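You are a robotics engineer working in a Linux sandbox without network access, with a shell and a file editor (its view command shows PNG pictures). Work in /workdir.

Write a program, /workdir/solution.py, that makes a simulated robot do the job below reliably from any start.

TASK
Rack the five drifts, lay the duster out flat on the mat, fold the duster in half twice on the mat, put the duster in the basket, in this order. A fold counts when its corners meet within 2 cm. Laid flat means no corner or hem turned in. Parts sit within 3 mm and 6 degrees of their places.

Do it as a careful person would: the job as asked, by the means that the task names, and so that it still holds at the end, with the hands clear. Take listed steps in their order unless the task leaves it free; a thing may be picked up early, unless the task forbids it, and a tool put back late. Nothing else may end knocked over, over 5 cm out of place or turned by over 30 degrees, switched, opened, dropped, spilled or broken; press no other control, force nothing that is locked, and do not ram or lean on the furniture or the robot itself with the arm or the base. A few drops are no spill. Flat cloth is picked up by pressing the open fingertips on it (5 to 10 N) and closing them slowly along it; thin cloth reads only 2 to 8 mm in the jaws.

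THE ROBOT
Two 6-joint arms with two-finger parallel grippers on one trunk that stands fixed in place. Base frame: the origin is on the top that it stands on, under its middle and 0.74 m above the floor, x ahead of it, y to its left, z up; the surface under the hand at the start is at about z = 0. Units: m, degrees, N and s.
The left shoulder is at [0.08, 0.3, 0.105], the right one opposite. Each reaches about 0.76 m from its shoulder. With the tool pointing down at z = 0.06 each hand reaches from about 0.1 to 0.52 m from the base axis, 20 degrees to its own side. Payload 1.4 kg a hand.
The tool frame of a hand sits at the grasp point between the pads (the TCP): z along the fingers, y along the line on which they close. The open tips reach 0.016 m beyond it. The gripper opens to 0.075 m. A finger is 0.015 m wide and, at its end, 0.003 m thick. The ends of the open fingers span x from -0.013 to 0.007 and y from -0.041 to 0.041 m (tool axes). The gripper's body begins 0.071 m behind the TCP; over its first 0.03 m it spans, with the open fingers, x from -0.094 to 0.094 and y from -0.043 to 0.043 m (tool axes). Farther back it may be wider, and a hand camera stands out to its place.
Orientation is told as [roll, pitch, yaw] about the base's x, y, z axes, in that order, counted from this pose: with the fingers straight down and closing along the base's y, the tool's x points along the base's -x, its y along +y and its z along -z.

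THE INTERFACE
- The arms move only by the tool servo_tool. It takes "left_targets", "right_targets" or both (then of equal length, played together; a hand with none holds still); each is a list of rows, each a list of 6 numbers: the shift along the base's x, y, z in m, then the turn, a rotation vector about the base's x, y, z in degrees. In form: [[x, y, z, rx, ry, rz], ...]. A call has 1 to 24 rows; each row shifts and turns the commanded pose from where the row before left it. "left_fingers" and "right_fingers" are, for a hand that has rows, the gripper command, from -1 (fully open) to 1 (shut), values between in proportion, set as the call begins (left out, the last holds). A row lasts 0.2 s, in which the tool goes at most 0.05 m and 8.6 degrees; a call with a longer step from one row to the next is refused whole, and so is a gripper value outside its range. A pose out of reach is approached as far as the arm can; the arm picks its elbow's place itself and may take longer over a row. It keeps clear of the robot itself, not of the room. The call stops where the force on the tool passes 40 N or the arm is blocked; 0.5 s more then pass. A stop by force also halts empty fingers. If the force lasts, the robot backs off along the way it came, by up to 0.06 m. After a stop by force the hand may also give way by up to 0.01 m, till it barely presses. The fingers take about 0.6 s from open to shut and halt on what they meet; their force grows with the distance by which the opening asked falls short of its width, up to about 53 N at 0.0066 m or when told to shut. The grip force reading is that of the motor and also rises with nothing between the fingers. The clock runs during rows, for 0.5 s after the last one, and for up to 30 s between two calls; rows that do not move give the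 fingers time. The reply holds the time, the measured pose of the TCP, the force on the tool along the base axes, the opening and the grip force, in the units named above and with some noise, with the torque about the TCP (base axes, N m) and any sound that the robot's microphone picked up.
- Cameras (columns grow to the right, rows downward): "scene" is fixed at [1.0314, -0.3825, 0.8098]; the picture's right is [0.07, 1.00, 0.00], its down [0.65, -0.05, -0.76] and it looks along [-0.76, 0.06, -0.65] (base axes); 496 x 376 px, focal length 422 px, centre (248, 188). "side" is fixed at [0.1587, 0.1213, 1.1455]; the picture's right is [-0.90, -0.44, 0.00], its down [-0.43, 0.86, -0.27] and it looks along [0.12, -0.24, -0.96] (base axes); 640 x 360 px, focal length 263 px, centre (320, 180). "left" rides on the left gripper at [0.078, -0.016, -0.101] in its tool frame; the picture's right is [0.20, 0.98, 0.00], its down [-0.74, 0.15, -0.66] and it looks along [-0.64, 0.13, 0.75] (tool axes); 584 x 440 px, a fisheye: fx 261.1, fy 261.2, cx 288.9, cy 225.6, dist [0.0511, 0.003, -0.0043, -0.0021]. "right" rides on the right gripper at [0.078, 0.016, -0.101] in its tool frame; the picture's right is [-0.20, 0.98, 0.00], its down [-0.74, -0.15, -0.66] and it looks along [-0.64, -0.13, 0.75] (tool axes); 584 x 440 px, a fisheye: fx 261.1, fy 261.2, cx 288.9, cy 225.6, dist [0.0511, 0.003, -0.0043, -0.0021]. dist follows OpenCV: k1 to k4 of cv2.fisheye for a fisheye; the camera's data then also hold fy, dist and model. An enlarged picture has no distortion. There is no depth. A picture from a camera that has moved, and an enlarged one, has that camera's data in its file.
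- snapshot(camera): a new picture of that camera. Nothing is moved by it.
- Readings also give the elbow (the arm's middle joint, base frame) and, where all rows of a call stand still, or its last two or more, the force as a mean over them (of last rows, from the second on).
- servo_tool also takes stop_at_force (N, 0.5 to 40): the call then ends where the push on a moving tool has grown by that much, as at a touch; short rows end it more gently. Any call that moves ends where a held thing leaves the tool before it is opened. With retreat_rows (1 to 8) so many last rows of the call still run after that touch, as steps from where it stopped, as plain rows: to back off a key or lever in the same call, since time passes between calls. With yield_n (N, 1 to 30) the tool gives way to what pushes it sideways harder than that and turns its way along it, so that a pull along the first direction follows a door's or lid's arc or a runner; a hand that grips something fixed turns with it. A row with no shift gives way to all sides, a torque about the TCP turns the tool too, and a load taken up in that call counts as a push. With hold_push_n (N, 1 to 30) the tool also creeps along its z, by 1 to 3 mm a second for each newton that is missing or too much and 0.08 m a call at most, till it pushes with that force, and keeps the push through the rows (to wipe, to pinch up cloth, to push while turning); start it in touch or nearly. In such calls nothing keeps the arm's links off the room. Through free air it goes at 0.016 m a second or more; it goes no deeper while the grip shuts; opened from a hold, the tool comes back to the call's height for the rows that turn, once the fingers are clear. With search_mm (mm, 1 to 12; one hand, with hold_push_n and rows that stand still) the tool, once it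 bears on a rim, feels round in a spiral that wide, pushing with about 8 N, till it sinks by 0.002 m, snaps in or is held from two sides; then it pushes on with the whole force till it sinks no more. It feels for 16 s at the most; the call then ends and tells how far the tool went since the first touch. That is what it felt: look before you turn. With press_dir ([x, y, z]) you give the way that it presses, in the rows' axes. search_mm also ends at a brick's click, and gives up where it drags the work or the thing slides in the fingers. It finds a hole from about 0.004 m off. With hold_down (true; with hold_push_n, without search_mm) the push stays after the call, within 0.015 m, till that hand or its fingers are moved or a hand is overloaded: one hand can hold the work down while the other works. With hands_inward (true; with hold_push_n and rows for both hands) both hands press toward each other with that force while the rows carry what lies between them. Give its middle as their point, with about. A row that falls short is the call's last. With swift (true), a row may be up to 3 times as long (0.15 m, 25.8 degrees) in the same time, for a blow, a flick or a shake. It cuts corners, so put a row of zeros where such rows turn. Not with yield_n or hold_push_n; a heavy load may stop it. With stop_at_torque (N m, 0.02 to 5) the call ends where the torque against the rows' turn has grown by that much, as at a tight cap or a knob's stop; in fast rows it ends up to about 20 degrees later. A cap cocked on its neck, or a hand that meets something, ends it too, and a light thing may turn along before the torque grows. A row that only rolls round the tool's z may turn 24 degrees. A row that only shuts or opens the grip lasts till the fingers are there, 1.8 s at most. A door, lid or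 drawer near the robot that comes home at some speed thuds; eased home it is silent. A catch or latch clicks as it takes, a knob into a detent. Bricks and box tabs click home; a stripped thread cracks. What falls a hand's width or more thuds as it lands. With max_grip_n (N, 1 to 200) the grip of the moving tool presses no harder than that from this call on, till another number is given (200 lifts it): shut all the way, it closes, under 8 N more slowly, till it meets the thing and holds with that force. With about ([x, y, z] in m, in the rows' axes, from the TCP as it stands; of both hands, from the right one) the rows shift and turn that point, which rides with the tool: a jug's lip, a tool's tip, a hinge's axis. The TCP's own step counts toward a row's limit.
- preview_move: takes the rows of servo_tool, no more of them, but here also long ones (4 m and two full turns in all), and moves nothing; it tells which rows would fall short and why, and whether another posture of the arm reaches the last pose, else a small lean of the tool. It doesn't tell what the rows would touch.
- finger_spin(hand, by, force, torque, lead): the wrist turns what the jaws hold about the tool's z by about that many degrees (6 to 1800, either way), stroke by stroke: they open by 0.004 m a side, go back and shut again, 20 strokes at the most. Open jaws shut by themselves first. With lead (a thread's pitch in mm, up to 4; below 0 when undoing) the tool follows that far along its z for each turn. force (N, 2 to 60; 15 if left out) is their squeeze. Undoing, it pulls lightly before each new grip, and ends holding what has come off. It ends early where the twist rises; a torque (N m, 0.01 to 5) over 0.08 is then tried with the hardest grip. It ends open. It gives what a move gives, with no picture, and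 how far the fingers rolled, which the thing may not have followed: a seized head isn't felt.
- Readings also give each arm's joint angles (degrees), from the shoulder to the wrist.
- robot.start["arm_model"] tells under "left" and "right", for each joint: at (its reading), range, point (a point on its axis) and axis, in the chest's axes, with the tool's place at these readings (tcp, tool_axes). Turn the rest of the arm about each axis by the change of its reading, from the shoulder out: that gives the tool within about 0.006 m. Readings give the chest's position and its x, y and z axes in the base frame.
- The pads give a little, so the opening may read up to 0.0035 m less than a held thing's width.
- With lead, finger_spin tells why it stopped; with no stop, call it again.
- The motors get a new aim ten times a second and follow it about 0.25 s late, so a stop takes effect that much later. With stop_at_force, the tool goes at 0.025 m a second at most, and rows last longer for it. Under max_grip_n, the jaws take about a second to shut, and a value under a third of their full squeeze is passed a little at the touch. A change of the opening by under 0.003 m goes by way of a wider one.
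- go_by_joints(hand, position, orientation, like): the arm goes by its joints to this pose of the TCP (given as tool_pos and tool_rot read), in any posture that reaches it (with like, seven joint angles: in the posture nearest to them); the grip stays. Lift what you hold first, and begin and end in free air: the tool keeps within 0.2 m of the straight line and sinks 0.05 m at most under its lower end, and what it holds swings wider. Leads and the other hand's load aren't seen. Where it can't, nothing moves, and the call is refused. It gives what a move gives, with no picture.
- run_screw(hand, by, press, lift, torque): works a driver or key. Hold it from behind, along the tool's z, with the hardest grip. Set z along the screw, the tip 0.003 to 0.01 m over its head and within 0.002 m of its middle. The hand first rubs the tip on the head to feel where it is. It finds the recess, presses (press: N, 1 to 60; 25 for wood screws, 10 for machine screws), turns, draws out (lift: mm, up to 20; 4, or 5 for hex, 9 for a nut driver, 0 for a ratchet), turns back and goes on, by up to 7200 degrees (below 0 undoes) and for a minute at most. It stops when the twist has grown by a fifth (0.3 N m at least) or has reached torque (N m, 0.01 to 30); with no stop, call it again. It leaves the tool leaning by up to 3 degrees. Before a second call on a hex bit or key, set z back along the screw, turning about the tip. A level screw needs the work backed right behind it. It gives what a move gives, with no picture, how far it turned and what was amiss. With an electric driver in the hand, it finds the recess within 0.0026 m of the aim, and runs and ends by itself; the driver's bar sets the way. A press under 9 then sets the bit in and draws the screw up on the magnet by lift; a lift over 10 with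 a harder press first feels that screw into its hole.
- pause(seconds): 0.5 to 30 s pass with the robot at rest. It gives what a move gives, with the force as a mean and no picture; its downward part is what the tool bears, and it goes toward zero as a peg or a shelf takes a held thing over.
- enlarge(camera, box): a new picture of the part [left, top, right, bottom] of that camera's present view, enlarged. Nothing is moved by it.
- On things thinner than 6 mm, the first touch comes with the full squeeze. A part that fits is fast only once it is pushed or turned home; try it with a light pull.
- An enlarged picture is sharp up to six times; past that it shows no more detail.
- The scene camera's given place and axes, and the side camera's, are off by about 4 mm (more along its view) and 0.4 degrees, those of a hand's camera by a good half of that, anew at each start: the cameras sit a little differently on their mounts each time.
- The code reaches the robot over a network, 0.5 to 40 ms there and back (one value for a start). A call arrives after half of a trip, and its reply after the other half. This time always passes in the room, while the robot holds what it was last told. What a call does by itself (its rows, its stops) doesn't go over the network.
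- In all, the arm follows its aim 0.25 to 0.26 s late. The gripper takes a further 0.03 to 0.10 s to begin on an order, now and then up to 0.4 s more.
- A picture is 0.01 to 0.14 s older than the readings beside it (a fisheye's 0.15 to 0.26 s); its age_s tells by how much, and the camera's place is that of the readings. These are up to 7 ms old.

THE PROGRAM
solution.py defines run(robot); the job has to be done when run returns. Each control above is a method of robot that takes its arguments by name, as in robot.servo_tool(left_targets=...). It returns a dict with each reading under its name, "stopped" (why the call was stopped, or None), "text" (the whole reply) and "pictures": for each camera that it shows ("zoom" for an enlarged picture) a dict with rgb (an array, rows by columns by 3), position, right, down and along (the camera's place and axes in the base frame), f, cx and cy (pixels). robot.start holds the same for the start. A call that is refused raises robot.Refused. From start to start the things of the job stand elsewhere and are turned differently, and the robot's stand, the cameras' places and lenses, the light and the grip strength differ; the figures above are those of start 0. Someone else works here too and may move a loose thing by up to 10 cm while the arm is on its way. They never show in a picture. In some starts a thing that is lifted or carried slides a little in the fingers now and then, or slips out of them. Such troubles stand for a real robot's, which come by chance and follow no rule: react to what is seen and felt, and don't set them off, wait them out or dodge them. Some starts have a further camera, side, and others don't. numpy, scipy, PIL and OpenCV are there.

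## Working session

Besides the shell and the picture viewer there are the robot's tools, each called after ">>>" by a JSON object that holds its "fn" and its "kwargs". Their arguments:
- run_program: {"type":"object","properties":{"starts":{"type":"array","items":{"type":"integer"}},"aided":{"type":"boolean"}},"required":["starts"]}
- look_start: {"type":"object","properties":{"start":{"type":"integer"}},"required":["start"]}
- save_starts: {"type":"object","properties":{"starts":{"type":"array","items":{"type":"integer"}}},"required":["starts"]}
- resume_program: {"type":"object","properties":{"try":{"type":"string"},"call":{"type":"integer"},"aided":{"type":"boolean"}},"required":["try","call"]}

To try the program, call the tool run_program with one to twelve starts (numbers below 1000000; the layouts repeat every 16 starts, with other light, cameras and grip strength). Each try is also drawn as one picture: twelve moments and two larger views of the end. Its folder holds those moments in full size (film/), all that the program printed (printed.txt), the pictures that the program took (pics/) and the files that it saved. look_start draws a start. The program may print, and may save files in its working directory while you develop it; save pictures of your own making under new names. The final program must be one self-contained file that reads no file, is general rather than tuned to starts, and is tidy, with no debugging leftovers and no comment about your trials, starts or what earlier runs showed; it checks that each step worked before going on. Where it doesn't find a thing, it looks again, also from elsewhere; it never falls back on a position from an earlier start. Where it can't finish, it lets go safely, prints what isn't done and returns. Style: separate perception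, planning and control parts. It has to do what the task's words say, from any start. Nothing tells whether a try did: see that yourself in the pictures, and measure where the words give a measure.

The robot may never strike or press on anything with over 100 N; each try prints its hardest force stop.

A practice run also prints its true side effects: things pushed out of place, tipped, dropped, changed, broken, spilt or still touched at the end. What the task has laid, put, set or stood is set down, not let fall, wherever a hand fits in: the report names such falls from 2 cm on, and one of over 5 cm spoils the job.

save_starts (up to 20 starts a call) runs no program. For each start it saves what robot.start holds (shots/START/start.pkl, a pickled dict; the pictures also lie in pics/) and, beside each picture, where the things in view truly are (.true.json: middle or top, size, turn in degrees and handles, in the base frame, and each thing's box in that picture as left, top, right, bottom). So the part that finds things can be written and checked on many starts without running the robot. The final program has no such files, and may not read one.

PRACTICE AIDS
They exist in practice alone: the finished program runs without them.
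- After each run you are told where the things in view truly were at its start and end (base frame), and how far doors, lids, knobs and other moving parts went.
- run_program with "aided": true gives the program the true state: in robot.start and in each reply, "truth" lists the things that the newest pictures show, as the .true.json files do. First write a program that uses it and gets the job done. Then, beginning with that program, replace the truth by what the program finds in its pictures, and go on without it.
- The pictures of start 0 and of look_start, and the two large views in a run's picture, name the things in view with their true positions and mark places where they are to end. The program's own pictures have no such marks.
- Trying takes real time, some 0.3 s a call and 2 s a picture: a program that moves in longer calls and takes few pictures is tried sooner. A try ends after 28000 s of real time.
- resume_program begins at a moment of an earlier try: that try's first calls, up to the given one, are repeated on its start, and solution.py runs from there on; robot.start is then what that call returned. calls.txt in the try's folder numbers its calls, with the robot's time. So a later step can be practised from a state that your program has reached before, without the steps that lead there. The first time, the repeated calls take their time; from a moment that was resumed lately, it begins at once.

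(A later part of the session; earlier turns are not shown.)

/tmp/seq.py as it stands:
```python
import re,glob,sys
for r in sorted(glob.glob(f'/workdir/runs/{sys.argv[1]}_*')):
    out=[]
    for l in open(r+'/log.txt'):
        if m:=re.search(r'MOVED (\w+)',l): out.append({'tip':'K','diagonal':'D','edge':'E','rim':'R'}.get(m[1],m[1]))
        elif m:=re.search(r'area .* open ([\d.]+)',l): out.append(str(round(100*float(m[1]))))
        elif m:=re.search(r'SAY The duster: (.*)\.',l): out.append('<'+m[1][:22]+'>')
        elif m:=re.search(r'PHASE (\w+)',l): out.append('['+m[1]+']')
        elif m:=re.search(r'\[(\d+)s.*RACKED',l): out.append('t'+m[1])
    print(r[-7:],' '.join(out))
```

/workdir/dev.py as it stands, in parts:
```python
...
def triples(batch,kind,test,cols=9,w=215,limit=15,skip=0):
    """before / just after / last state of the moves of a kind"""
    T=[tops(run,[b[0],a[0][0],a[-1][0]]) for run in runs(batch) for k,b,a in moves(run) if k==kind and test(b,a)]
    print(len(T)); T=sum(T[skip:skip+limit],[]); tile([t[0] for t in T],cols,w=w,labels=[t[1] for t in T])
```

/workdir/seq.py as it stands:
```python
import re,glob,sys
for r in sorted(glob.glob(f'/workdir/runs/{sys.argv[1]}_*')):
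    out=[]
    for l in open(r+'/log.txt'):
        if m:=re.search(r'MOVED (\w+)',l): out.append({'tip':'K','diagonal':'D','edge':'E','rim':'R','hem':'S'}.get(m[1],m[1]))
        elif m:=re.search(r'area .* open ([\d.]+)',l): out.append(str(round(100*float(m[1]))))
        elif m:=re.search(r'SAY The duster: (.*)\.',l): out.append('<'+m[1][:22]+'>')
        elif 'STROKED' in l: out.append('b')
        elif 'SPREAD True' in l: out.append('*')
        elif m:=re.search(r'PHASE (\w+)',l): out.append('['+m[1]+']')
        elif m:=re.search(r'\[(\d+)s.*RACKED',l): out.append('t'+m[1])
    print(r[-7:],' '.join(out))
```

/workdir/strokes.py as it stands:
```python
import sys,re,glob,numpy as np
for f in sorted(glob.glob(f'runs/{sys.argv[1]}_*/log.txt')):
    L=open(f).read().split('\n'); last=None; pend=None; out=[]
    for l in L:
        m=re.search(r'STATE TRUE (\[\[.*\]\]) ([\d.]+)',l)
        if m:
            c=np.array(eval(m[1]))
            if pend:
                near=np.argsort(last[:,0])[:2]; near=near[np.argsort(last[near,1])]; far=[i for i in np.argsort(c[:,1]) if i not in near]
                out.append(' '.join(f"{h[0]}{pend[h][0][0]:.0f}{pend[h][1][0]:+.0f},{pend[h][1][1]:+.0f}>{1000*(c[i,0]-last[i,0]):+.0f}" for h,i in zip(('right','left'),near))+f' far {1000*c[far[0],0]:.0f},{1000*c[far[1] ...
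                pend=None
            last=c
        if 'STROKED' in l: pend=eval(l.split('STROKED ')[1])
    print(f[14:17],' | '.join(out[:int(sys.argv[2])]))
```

>>> {"fn": "run_program", "kwargs": {"starts": [142,143,144,145,146,147,148,149,150,151,152,153], "aided": true}}

```text
start 142: the program ran to its end; ended at 783 s after 503 calls; force stops 0; side effects: none; picture: runs/139_start142/film.png
truly, at the start (base frame, m): red bearing drift middle [0.308, -0.616, 0.025], turned 38.0 degrees; purple bearing drift middle [0.416, -0.674, 0.025], turned -29.0 degrees; blue bearing drift middle [0.393, -0.52, 0.025], turned -152.0 degrees; green bearing drift middle [0.255, -0.71, 0.025], turned 17.0 degrees; orange bearing drift middle [0.345, -0.49, 0.025], turned 84.0 degrees; duster middle [0.292, -0.185, 0.027], its own corners [[0.247, -0.233, 0.004], [0.2, -0.158, 0.004], [0.343, -0.204, 0.055], [0.34, -0.279, 0.004]], 19% lying open; mat top [0.22, -0.2, 0.003], turned 90.0 degrees; cloth basket top [0.302, 0.218, 0.004], turned 92.0 degrees; basket middle [0.302, 0.218, 0.02], turned 92.0 degrees; clipboard middle [-0.105, -0.62, 0.009], turned 176.0 degrees
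truly, at the end (base frame, m): red bearing drift middle [0.227, -0.583, 0.033], turned 26.0 degrees; purple bearing drift middle [0.227, -0.535, 0.033], turned -35.0 degrees; blue bearing drift middle [0.227, -0.487, 0.033], turned -173.0 degrees; green bearing drift middle [0.175, -0.563, 0.033], turned 17.0 degrees; orange bearing drift middle [0.175, -0.507, 0.033], turned 60.0 degrees; duster middle [0.412, -0.251, -0.011], its own corners [[0.48, -0.367, -0.126], [0.494, -0.11, -0.08], [0.294, -0.145, 0.025], [0.289, -0.416, 0.007]], 53% lying open; mat top [0.22, -0.2, 0.003], turned 90.0 degrees; cloth basket top [0.302, 0.218, 0.004], turned 92.0 degrees; basket middle [0.302, 0.218, 0.02], turned 92.0 degrees
Not done: folding the duster and putting it in the basket (time).
real 1421 cpu 60

start 143: the program ran to its end; ended at 607 s after 452 calls; force stops 0; side effects: none; picture: runs/139_start143/film.png
truly, at the start (base frame, m): red bearing drift middle [0.397, -0.666, 0.025], turned 101.0 degrees; purple bearing drift middle [0.378, -0.489, 0.025], turned 42.0 degrees; blue bearing drift middle [0.294, -0.614, 0.025], turned -58.0 degrees; green bearing drift middle [0.365, -0.537, 0.025], turned -135.0 degrees; orange bearing drift middle [0.309, -0.472, 0.025], turned -15.0 degrees; duster middle [0.257, -0.18, 0.025], its own corners [[0.209, -0.22, 0.004], [0.164, -0.146, 0.008], [0.278, -0.186, 0.063], [0.264, -0.273, 0.004]], 20% lying open; mat top [0.22, -0.2, 0.003], turned 90.0 degrees; cloth basket top [0.25, 0.217, 0.004], turned 89.0 degrees; basket middle [0.25, 0.217, 0.02], turned 89.0 degrees; clipboard middle [-0.105, -0.62, 0.009], turned 176.0 degrees
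truly, at the end (base frame, m): red bearing drift middle [0.227, -0.583, 0.033], turned 97.0 degrees; purple bearing drift middle [0.227, -0.535, 0.033], turned 23.0 degrees; blue bearing drift middle [0.227, -0.487, 0.033], turned -56.0 degrees; green bearing drift middle [0.175, -0.563, 0.033], turned -149.0 degrees; orange bearing drift middle [0.175, -0.507, 0.033], turned -45.0 degrees; duster middle [0.255, 0.225, 0.011], its own corners [[0.327, 0.144, 0.008], [0.318, 0.141, 0.005], [0.313, 0.135, 0.01], [0.327, 0.159, 0.009]], 25% lying open; mat top [0.22, -0.2, 0.003], turned 90.0 degrees; cloth basket top [0.25, 0.217, 0.004], turned 89.0 degrees; basket middle [0.25, 0.217, 0.02], turned 89.0 degrees
Done: the drifts are racked and the folded duster lies in the basket.
real 1233 cpu 53

start 144: the program ran to its end; ended at 615 s after 447 calls; force stops 0; side effects: none; picture: runs/139_start144/film.png
truly, at the start (base frame, m): red bearing drift middle [0.374, -0.584, 0.025], turned 97.0 degrees; purple bearing drift middle [0.332, -0.723, 0.025], turned -88.0 degrees; blue bearing drift middle [0.398, -0.682, 0.025], turned 71.0 degrees; green bearing drift middle [0.266, -0.802, 0.025], turned 97.0 degrees; orange bearing drift middle [0.333, -0.641, 0.025], turned 67.0 degrees; duster middle [0.264, -0.317, 0.024], its own corners [[0.204, -0.342, 0.004], [0.159, -0.279, 0.004], [0.282, -0.331, 0.051], [0.293, -0.395, 0.004]], 20% lying open; mat top [0.22, -0.3, 0.003], turned 90.0 degrees; cloth basket top [0.241, 0.1, 0.004], turned 77.0 degrees; clipboard middle [-0.105, -0.72, 0.009], turned 176.0 degrees; basket middle [0.241, 0.1, 0.02], turned 77.0 degrees
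truly, at the end (base frame, m): red bearing drift middle [0.227, -0.683, 0.033], turned 112.0 degrees; purple bearing drift middle [0.227, -0.635, 0.033], turned -88.0 degrees; blue bearing drift middle [0.227, -0.587, 0.033], turned 61.0 degrees; green bearing drift middle [0.175, -0.663, 0.033], turned 98.0 degrees; orange bearing drift middle [0.175, -0.607, 0.033], turned 47.0 degrees; duster middle [0.249, 0.117, 0.011], its own corners [[0.324, 0.03, 0.01], [0.338, 0.064, 0.007], [0.339, 0.073, 0.007], [0.337, 0.071, 0.005]], 27% lying open; mat top [0.22, -0.3, 0.003], turned 90.0 degrees; cloth basket top [0.241, 0.1, 0.004], turned 77.0 degrees
Done: the drifts are racked and the folded duster lies in the basket.
real 1128 cpu 51

start 145: the program ran to its end; ended at 753 s after 529 calls; force stops 1, the hardest at 40 N; side effects: none; picture: runs/139_start145/film.png
truly, at the start (base frame, m): red bearing drift middle [0.152, -0.767, 0.025], turned -18.0 degrees; purple bearing drift middle [0.293, -0.684, 0.025], turned -36.0 degrees; blue bearing drift middle [0.386, -0.652, 0.025], turned -118.0 degrees; green bearing drift middle [0.416, -0.795, 0.025], turned 64.0 degrees; orange bearing drift middle [0.275, -0.807, 0.025], turned 154.0 degrees; duster middle [0.312, -0.309, 0.023], its own corners [[0.254, -0.363, 0.004], [0.213, -0.281, 0.007], [0.404, -0.32, 0.004], [0.34, -0.403, 0.004]], 23% lying open; mat top [0.22, -0.3, 0.003], turned 90.0 degrees; cloth basket top [0.254, 0.107, 0.004], turned 85.0 degrees; basket middle [0.254, 0.107, 0.02], turned 85.0 degrees
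truly, at the end (base frame, m): red bearing drift middle [0.227, -0.683, 0.033], turned -18.0 degrees; purple bearing drift middle [0.227, -0.635, 0.033], turned -41.0 degrees; blue bearing drift middle [0.227, -0.587, 0.033], turned -128.0 degrees; green bearing drift middle [0.175, -0.663, 0.033], turned 44.0 degrees; orange bearing drift middle [0.175, -0.607, 0.033], turned 155.0 degrees; duster middle [0.303, -0.284, 0.004], its own corners [[0.14, -0.132, 0.004], [0.456, -0.122, 0.002], [0.462, -0.436, 0.006], [0.147, -0.447, 0.004]], 100% lying open; mat top [0.22, -0.3, 0.003], turned 90.0 degrees; cloth basket top [0.254, 0.107, 0.004], turned 85.0 degrees; basket middle [0.254, 0.107, 0.02], turned 85.0 degrees; clipboard middle [-0.105, -0.72, 0.009], turned 176.0 degrees
Not done: folding the duster and putting it in the basket (time).
real 1203 cpu 56

start 146: the program ran to its end; ended at 774 s after 553 calls; force stops 1, the hardest at 40 N; side effects: none; picture: runs/139_start146/film.png
truly, at the start (base frame, m): red bearing drift middle [0.355, -0.641, 0.025], turned 169.0 degrees; purple bearing drift middle [0.279, -0.804, 0.025], turned -100.0 degrees; blue bearing drift middle [0.417, -0.64, 0.025], turned -56.0 degrees; green bearing drift middle [0.401, -0.736, 0.025], turned -115.0 degrees; orange bearing drift middle [0.352, -0.593, 0.025], turned -52.0 degrees; duster middle [0.257, -0.333, 0.027], its own corners [[0.227, -0.379, 0.005], [0.162, -0.323, 0.005], [0.284, -0.336, 0.065], [0.33, -0.383, 0.004]], 20% lying open; mat top [0.22, -0.3, 0.003], turned 90.0 degrees; cloth basket top [0.294, 0.088, 0.004], turned 102.0 degrees; basket middle [0.294, 0.088, 0.02], turned 102.0 degrees; clipboard middle [-0.105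, -0.72, 0.009], turned 176.0 degrees
truly, at the end (base frame, m): red bearing drift middle [0.227, -0.683, 0.033], turned 154.0 degrees; purple bearing drift middle [0.227, -0.635, 0.033], turned -95.0 degrees; blue bearing drift middle [0.227, -0.587, 0.033], turned -77.0 degrees; green bearing drift middle [0.175, -0.663, 0.033], turned -138.0 degrees; orange bearing drift middle [0.175, -0.607, 0.033], turned -52.0 degrees; duster middle [0.38, -0.29, 0.01], its own corners [[0.344, -0.348, 0.017], [0.39, -0.496, 0.015], [0.411, -0.347, 0.007], [0.401, -0.087, 0.022]], 46% lying open; mat top [0.22, -0.3, 0.003], turned 90.0 degrees; cloth basket top [0.294, 0.088, 0.004], turned 102.0 degrees; basket middle [0.294, 0.088, 0.02], turned 102.0 degrees
Not done: folding the duster and putting it in the basket (time).
real 1458 cpu 65

start 147: the program ran to its end; ended at 815 s after 598 calls; force stops 0; side effects: none; picture: runs/139_start147/film.png
truly, at the start (base frame, m): red bearing drift middle [0.142, -0.749, 0.025], turned 68.0 degrees; purple bearing drift middle [0.263, -0.545, 0.025], turned 133.0 degrees; blue bearing drift middle [0.328, -0.695, 0.025], turned 106.0 degrees; green bearing drift middle [0.339, -0.584, 0.025], turned 28.0 degrees; orange bearing drift middle [0.39, -0.81, 0.025], turned 121.0 degrees; duster middle [0.247, -0.269, 0.029], its own corners [[0.202, -0.308, 0.004], [0.167, -0.231, 0.004], [0.257, -0.293, 0.075], [0.284, -0.364, 0.004]], 19% lying open; mat top [0.22, -0.3, 0.003], turned 90.0 degrees; cloth basket top [0.209, 0.075, 0.004], turned 82.0 degrees; basket middle [0.209, 0.075, 0.02], turned 82.0 degrees
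truly, at the end (base frame, m): red bearing drift middle [0.227, -0.683, 0.033], turned 83.0 degrees; purple bearing drift middle [0.227, -0.635, 0.033], turned 119.0 degrees; blue bearing drift middle [0.227, -0.587, 0.033], turned 107.0 degrees; green bearing drift middle [0.175, -0.663, 0.033], turned 3.0 degrees; orange bearing drift middle [0.175, -0.607, 0.033], turned 106.0 degrees; duster middle [0.219, 0.077, 0.012], its own corners [[0.314, 0.026, 0.017], [0.304, 0.012, 0.014], [0.297, 0.007, 0.009], [0.258, 0.025, 0.008]], 26% lying open; mat top [0.22, -0.3, 0.003], turned 90.0 degrees; cloth basket top [0.209, 0.075, 0.004], turned 82.0 degrees
Done: the drifts are racked and the folded duster lies in the basket.
real 1481 cpu 67

start 148: the program ran to its end; ended at 806 s after 608 calls; force stops 1, the hardest at 40 N; side effects: none; picture: runs/139_start148/film.png
truly, at the start (base frame, m): red bearing drift middle [0.337, -0.773, 0.025], turned 100.0 degrees; purple bearing drift middle [0.346, -0.63, 0.025], turned 178.0 degrees; blue bearing drift middle [0.218, -0.753, 0.025], turned -60.0 degrees; green bearing drift middle [0.292, -0.538, 0.025], turned 98.0 degrees; orange bearing drift middle [0.405, -0.636, 0.025], turned 157.0 degrees; duster middle [0.253, -0.253, 0.022], its own corners [[0.199, -0.311, 0.004], [0.143, -0.248, 0.004], [0.315, -0.22, 0.004], [0.318, -0.32, 0.008]], 25% lying open; mat top [0.22, -0.3, 0.003], turned 90.0 degrees; cloth basket top [0.266, 0.083, 0.004], turned 102.0 degrees; clipboard middle [-0.105, -0.72, 0.009], turned 176.0 degrees; basket middle [0.266, 0.083, 0.02], turned 102.0 degrees
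truly, at the end (base frame, m): red bearing drift middle [0.227, -0.683, 0.033], turned 97.0 degrees; purple bearing drift middle [0.227, -0.635, 0.033], turned 153.0 degrees; blue bearing drift middle [0.227, -0.587, 0.033], turned -50.0 degrees; green bearing drift middle [0.175, -0.663, 0.033], turned 98.0 degrees; orange bearing drift middle [0.175, -0.607, 0.033], turned 126.0 degrees; duster middle [0.269, 0.1, 0.009], its own corners [[0.359, 0.045, 0.01], [0.357, 0.045, 0.005], [0.365, 0.058, 0.006], [0.364, 0.059, 0.008]], 26% lying open; mat top [0.22, -0.3, 0.003], turned 90.0 degrees; cloth basket top [0.266, 0.083, 0.004], turned 102.0 degrees
Done: the drifts are racked and the folded duster lies in the basket.
real 1587 cpu 72

start 149: the program ran to its end; ended at 783 s after 528 calls; force stops 0; side effects: none; picture: runs/139_start149/film.png
truly, at the start (base frame, m): red bearing drift middle [0.303, -0.796, 0.025], turned 114.0 degrees; purple bearing drift middle [0.31, -0.596, 0.025], turned 24.0 degrees; blue bearing drift middle [0.359, -0.728, 0.025], turned 174.0 degrees; green bearing drift middle [0.236, -0.771, 0.025], turned -70.0 degrees; orange bearing drift middle [0.414, -0.582, 0.025], turned -89.0 degrees; duster middle [0.223, -0.235, 0.024], its own corners [[0.18, -0.305, 0.004], [0.126, -0.223, 0.006], [0.292, -0.244, 0.032], [0.317, -0.277, 0.02]], 20% lying open; mat top [0.22, -0.3, 0.003], turned 90.0 degrees; cloth basket top [0.271, 0.073, 0.004], turned 88.0 degrees; basket middle [0.271, 0.073, 0.02], turned 88.0 degrees
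truly, at the end (base frame, m): red bearing drift middle [0.227, -0.683, 0.033], turned 110.0 degrees; purple bearing drift middle [0.227, -0.635, 0.033], turned 9.0 degrees; blue bearing drift middle [0.227, -0.587, 0.033], turned 164.0 degrees; green bearing drift middle [0.175, -0.663, 0.033], turned -70.0 degrees; orange bearing drift middle [0.175, -0.607, 0.033], turned -119.0 degrees; duster middle [0.308, -0.306, 0.004], its own corners [[0.178, -0.13, 0.006], [0.133, -0.427, 0.018], [0.438, -0.484, 0.006], [0.481, -0.172, 0.013]], 96% lying open; mat top [0.22, -0.3, 0.003], turned 90.0 degrees; cloth basket top [0.271, 0.073, 0.004], turned 88.0 degrees; basket middle [0.271, 0.073, 0.02], turned 88.0 degrees; clipboard middle [-0.105, -0.72, 0.009], turned 176.0 degrees
Not done: folding the duster and putting it in the basket (time).
real 1302 cpu 55

start 150: the program ran to its end; ended at 770 s after 517 calls; force stops 0; side effects: none; picture: runs/139_start150/film.png
truly, at the start (base frame, m): red bearing drift middle [0.347, -0.655, 0.025], turned -113.0 degrees; purple bearing drift middle [0.392, -0.455, 0.025], turned -76.0 degrees; blue bearing drift middle [0.327, -0.498, 0.025], turned 173.0 degrees; green bearing drift middle [0.408, -0.546, 0.025], turned 87.0 degrees; orange bearing drift middle [0.295, -0.696, 0.025], turned -63.0 degrees; duster middle [0.183, -0.155, 0.027], its own corners [[0.144, -0.205, 0.004], [0.087, -0.149, 0.005], [0.217, -0.168, 0.067], [0.267, -0.205, 0.004]], 19% lying open; mat top [0.22, -0.2, 0.003], turned 90.0 degrees; cloth basket top [0.261, 0.221, 0.004], turned 83.0 degrees; basket middle [0.261, 0.221, 0.02], turned 83.0 degrees; clipboard middle [-0.105, -0.62, 0.009], turned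 176.0 degrees
truly, at the end (base frame, m): 
Not done: folding the duster and putting it in the basket (time).
real 1339 cpu 55

start 151: the program ran to its end; ended at 683 s after 491 calls; force stops 0; side effects: none; picture: runs/139_start151/film.png
truly, at the start (base frame, m): red bearing drift middle [0.347, -0.56, 0.025], turned 130.0 degrees; purple bearing drift middle [0.372, -0.752, 0.025], turned -35.0 degrees; blue bearing drift middle [0.418, -0.669, 0.025], turned 62.0 degrees; green bearing drift middle [0.333, -0.615, 0.025], turned 160.0 degrees; orange bearing drift middle [0.417, -0.615, 0.025], turned -80.0 degrees; duster middle [0.264, -0.302, 0.027], its own corners [[0.213, -0.345, 0.004], [0.167, -0.27, 0.004], [0.298, -0.322, 0.059], [0.32, -0.386, 0.004]], 19% lying open; mat top [0.22, -0.3, 0.003], turned 90.0 degrees; cloth basket top [0.292, 0.094, 0.004], turned 69.0 degrees; basket middle [0.292, 0.094, 0.02], turned 69.0 degrees; clipboard middle [-0.105, -0.72, 0.009], turned 176.0 degrees
truly, at the end (base frame, m): red bearing drift middle [0.227, -0.683, 0.033], turned 30.0 degrees; purple bearing drift middle [0.227, -0.635, 0.033], turned -39.0 degrees; blue bearing drift middle [0.227, -0.587, 0.033], turned 53.0 degrees; green bearing drift middle [0.175, -0.663, 0.033], turned 137.0 degrees; orange bearing drift middle [0.175, -0.607, 0.033], turned -100.0 degrees; duster middle [0.297, 0.094, 0.01], its own corners [[0.368, 0.016, 0.005], [0.344, 0.022, 0.005], [0.358, 0.011, 0.009], [0.367, 0.013, 0.009]], 25% lying open; mat top [0.22, -0.3, 0.003], turned 90.0 degrees; cloth basket top [0.292, 0.094, 0.004], turned 69.0 degrees
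Done: the drifts are racked and the folded duster lies in the basket.
real 1224 cpu 53

start 152: the program ran to its end; ended at 844 s after 577 calls; force stops 0; side effects: none; picture: runs/139_start152/film.png
truly, at the start (base frame, m): red bearing drift middle [0.335, -0.569, 0.025], turned -78.0 degrees; purple bearing drift middle [0.354, -0.695, 0.025], turned -18.0 degrees; blue bearing drift middle [0.277, -0.449, 0.028], turned -157.0 degrees; green bearing drift middle [0.41, -0.701, 0.025], turned 49.0 degrees; orange bearing drift middle [0.33, -0.614, 0.025], turned -172.0 degrees; duster middle [0.234, -0.252, 0.028], its own corners [[0.201, -0.309, 0.004], [0.139, -0.246, 0.004], [0.286, -0.221, 0.004], [0.314, -0.307, 0.004]], 20% lying open; mat top [0.22, -0.3, 0.003], turned 90.0 degrees; cloth basket top [0.259, 0.119, 0.004], turned 99.0 degrees; basket middle [0.259, 0.119, 0.02], turned 99.0 degrees; clipboard middle [-0.105, -0.72, 0.009], turned 176.0 degrees
truly, at the end (base frame, m): red bearing drift middle [0.227, -0.683, 0.033], turned -177.0 degrees; purple bearing drift middle [0.227, -0.635, 0.033], turned -33.0 degrees; blue bearing drift middle [0.227, -0.587, 0.033], turned 178.0 degrees; green bearing drift middle [0.175, -0.663, 0.033], turned 45.0 degrees; orange bearing drift middle [0.175, -0.607, 0.033], turned 169.0 degrees; duster middle [0.256, 0.148, 0.015], its own corners [[0.328, 0.06, 0.005], [0.32, 0.163, 0.011], [0.34, 0.117, 0.005], [0.34, 0.113, 0.007]], 25% lying open; mat top [0.22, -0.3, 0.003], turned 90.0 degrees; cloth basket top [0.259, 0.119, 0.004], turned 99.0 degrees
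Done: the drifts are racked and the folded duster lies in the basket.
real 1441 cpu 68

start 153: the program ran to its end; ended at 858 s after 588 calls; force stops 0; side effects: none; picture: runs/139_start153/film.png
truly, at the start (base frame, m): red bearing drift middle [0.321, -0.608, 0.025], turned 85.0 degrees; purple bearing drift middle [0.447, -0.515, 0.025], turned -67.0 degrees; blue bearing drift middle [0.366, -0.578, 0.025], turned 33.0 degrees; green bearing drift middle [0.379, -0.647, 0.025], turned 105.0 degrees; orange bearing drift middle [0.342, -0.735, 0.025], turned 169.0 degrees; duster middle [0.233, -0.328, 0.027], its own corners [[0.194, -0.378, 0.004], [0.131, -0.325, 0.004], [0.254, -0.334, 0.063], [0.293, -0.399, 0.008]], 20% lying open; mat top [0.22, -0.3, 0.003], turned 90.0 degrees; cloth basket top [0.21, 0.082, 0.004], turned 98.0 degrees; clipboard middle [-0.105, -0.72, 0.009], turned 176.0 degrees; basket middle [0.21, 0.082, 0.02], turned 98.0 degrees
truly, at the end (base frame, m): red bearing drift middle [0.227, -0.683, 0.033], turned -12.0 degrees; purple bearing drift middle [0.227, -0.635, 0.033], turned -102.0 degrees; blue bearing drift middle [0.227, -0.587, 0.033], turned 13.0 degrees; green bearing drift middle [0.175, -0.663, 0.033], turned 81.0 degrees; orange bearing drift middle [0.175, -0.607, 0.033], turned 159.0 degrees; duster middle [0.216, 0.098, 0.013], its own corners [[0.313, 0.063, 0.005], [0.282, 0.043, 0.03], [0.313, 0.052, 0.005], [0.312, 0.058, 0.006]], 24% lying open; mat top [0.22, -0.3, 0.003], turned 90.0 degrees; cloth basket top [0.21, 0.082, 0.004], turned 98.0 degrees
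Not done: folding the duster and putting it in the basket (time).
real 1487 cpu 68
```

```bash
cd /workdir; python3 seq.py 139; python3 strokes.py 139 4; python3 - <<'EOF'
from dev import *
triples('139','edge',lambda b,a:True,limit=21)
EOF
```

```text
tart142 [flatten] 19 K 37 K 44 D 46 E 74 67 b 100 K 51 D 45 E 79 72 b 100 K 52 D 45 E 22 <too little of it lies > 16 K 27 K 37 D 47 E 59
tart143 [flatten] 20 K 47 D 46 E 77 69 b 98 [fold] fold <the fingers missed it> [flatten] 94 S 83 80 b 100 [fold] fold 50 [fold_again] 26 26 26 26 25 27 27 [stow] [done]
tart144 [flatten] 20 K 31 K 36 D 49 E <it is not where it was> 49 D 50 E 72 68 b 97 b 96 S 77 73 b 99 [fold] fold 51 [fold_again] 27 27 [stow] [done]
tart145 [flatten] 23 K 31 K 33 D 44 K 53 D 47 E 31 <too little of it lies > 18 K 50 D 40 E 70 65 b
tart146 [flatten] 20 K 33 K 33 D 39 E 69 63 b 96 b 92 S 81 76 b 100 S 72 69 b 100 [fold] fold 51 [fold_again] 27 27 27 27 27 27 27 27 <the second fold is not> [flatten] 27 K 49 D
tart147 [flatten] 19 K 37 K 34 D 29 K 43 K 26 K 31 D 44 E 69 64 b 99 b 100 S 80 77 b 99 [fold] fold 49 [fold_again] 26 25 25 26 26 26 26 26 [stow] [done]
tart148 [flatten] 25 K 24 K 40 D 49 E 81 74 b 100 [fold] fold 50 [fold_again] 27 26 27 28 27 28 28 28 <the second fold is not> [flatten] 28 K 44 D 50 E 76 69 b 100 [fold] fold 51 [fold_again] 27 27 [stow] [done]
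tart149 [flatten] 20 K 26 K 39 K 46 D 45 E 80 74 b 95 S 76 71 b 97 S 79 73 b 95 S 78 73 b 97 b 93 S 82 77 b
tart150 [flatten] 19 K <the move was cut short> 19 K 19 K 19 K 19 K 19 D 19 E 19 <too little of it lies > 19 K 19 K 19 D 19 E 19 19 b 19 K 19 D
tart151 [flatten] 19 K 40 K 42 D 46 E 73 67 b 97 S 76 71 b 98 S 77 72 b 98 b 100 [fold] fold 50 [fold_again] 27 27 [stow] [done]
tart152 [flatten] 20 K 51 D 46 E 26 <too little of it lies > 24 K 59 D 45 E 75 67 b 99 S 74 69 b 100 S 73 69 b 98 S 77 76 b 98 b 99 [fold] fold 50 [fold_again] 27 27 [stow] [done]
tart153 [flatten] 20 K 34 K 44 K 25 K 39 D 49 E 61 58 b 85 K 44 D 45 E 75 67 b 96 b 94 S 79 76 b 99 [fold] fold 50 [fold_again] 26 26 27 [stow] <it does not lie folded> [flatten]
142 r295-136,-25>-124 l281-134,-17>-116 far 466,467 1.0 | r278-119,-30>-100 l274-126,-21>-102 far 474,467 1.0
143 r301-140,-64>-129 l328-177,-55>-162 far 434,439 0.98 | r296-136,+3>-115 l268-119,+12>-97 far 452,439 1.0
144 r325-173,+24>-165 l277-134,+37>-114 far 460,437 0.97 | r193-47,+10>-32 l170-34,+19>-20 far 429,418 0.96 | r295-148,-10>-135 l292-156,-2>-126 far 434,440 0.99
145 
146 r336-181,-23>-163 l294-150,-12>-117 far 463,462 0.96 | r192-48,-5>-22 l189-58,+3>-18 far 431,418 0.92 | r291-148,-9>-132 l266-133,-0>-87 far 452,461 1.0 | r312-169,-14>-158 l290-158,-5>-134 far 438,443 1.0
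147 r330-184,+11>-153 l285-150,+23>-119 far 461,453 0.99 | r184-41,+8>-24 l178-46,+16>-27 far 437,427 1.0 | r282-138,-15>-126 l267-134,-6>-102 far 438,449 0.99
148 r293-147,-24>-129 l308-148,-17>-126 far 450,431 1.0 | r317-170,-19>-143 l302-165,-11>-136 far 450,435 1.0
149 r311-169,+21>-161 l265-134,+33>-108 far 434,441 0.95 | r301-158,-24>-145 l293-161,-15>-143 far 436,429 0.97 | r289-146,-29>-129 l283-152,-21>-118 far 430,439 0.95 | r287-145,-24>-127 l284-152,-16>-111 far 433,453 0.97
150 r299-139,-22>+0 l269-119,-12>+0 far 267,217 0.19
151 r279-133,-50>-122 l292-158,-41>-133 far 433,447 0.97 | r289-146,-15>-128 l283-151,-7>-129 far 439,443 0.98 | r292-150,-12>-33 l282-150,-4>-119 far 485,435 0.98 | r255-112,-17>-94 l177-45,+3>-22 far 444,427 1.0
152 r303-159,-27>-136 l292-161,-18>-134 far 456,441 0.99 | r307-165,-7>-141 l283-153,+2>-112 far 453,448 1.0 | r313-171,-8>-162 l286-156,+1>-128 far 437,438 0.98 | r273-130,-20>-117 l277-146,-12>-84 far 434,471 0.98
153 r292-122,-1>-112 l290-126,+7>-114 far 469,481 0.85 | r308-163,-27>-146 l280-147,-17>-31 far 441,485 0.96 | r177-35,+0>-20 l254-123,+19>-103 far 435,441 0.94 | r272-129,-27>-116 l270-140,-19>-108 far 443,452 0.99
21
```

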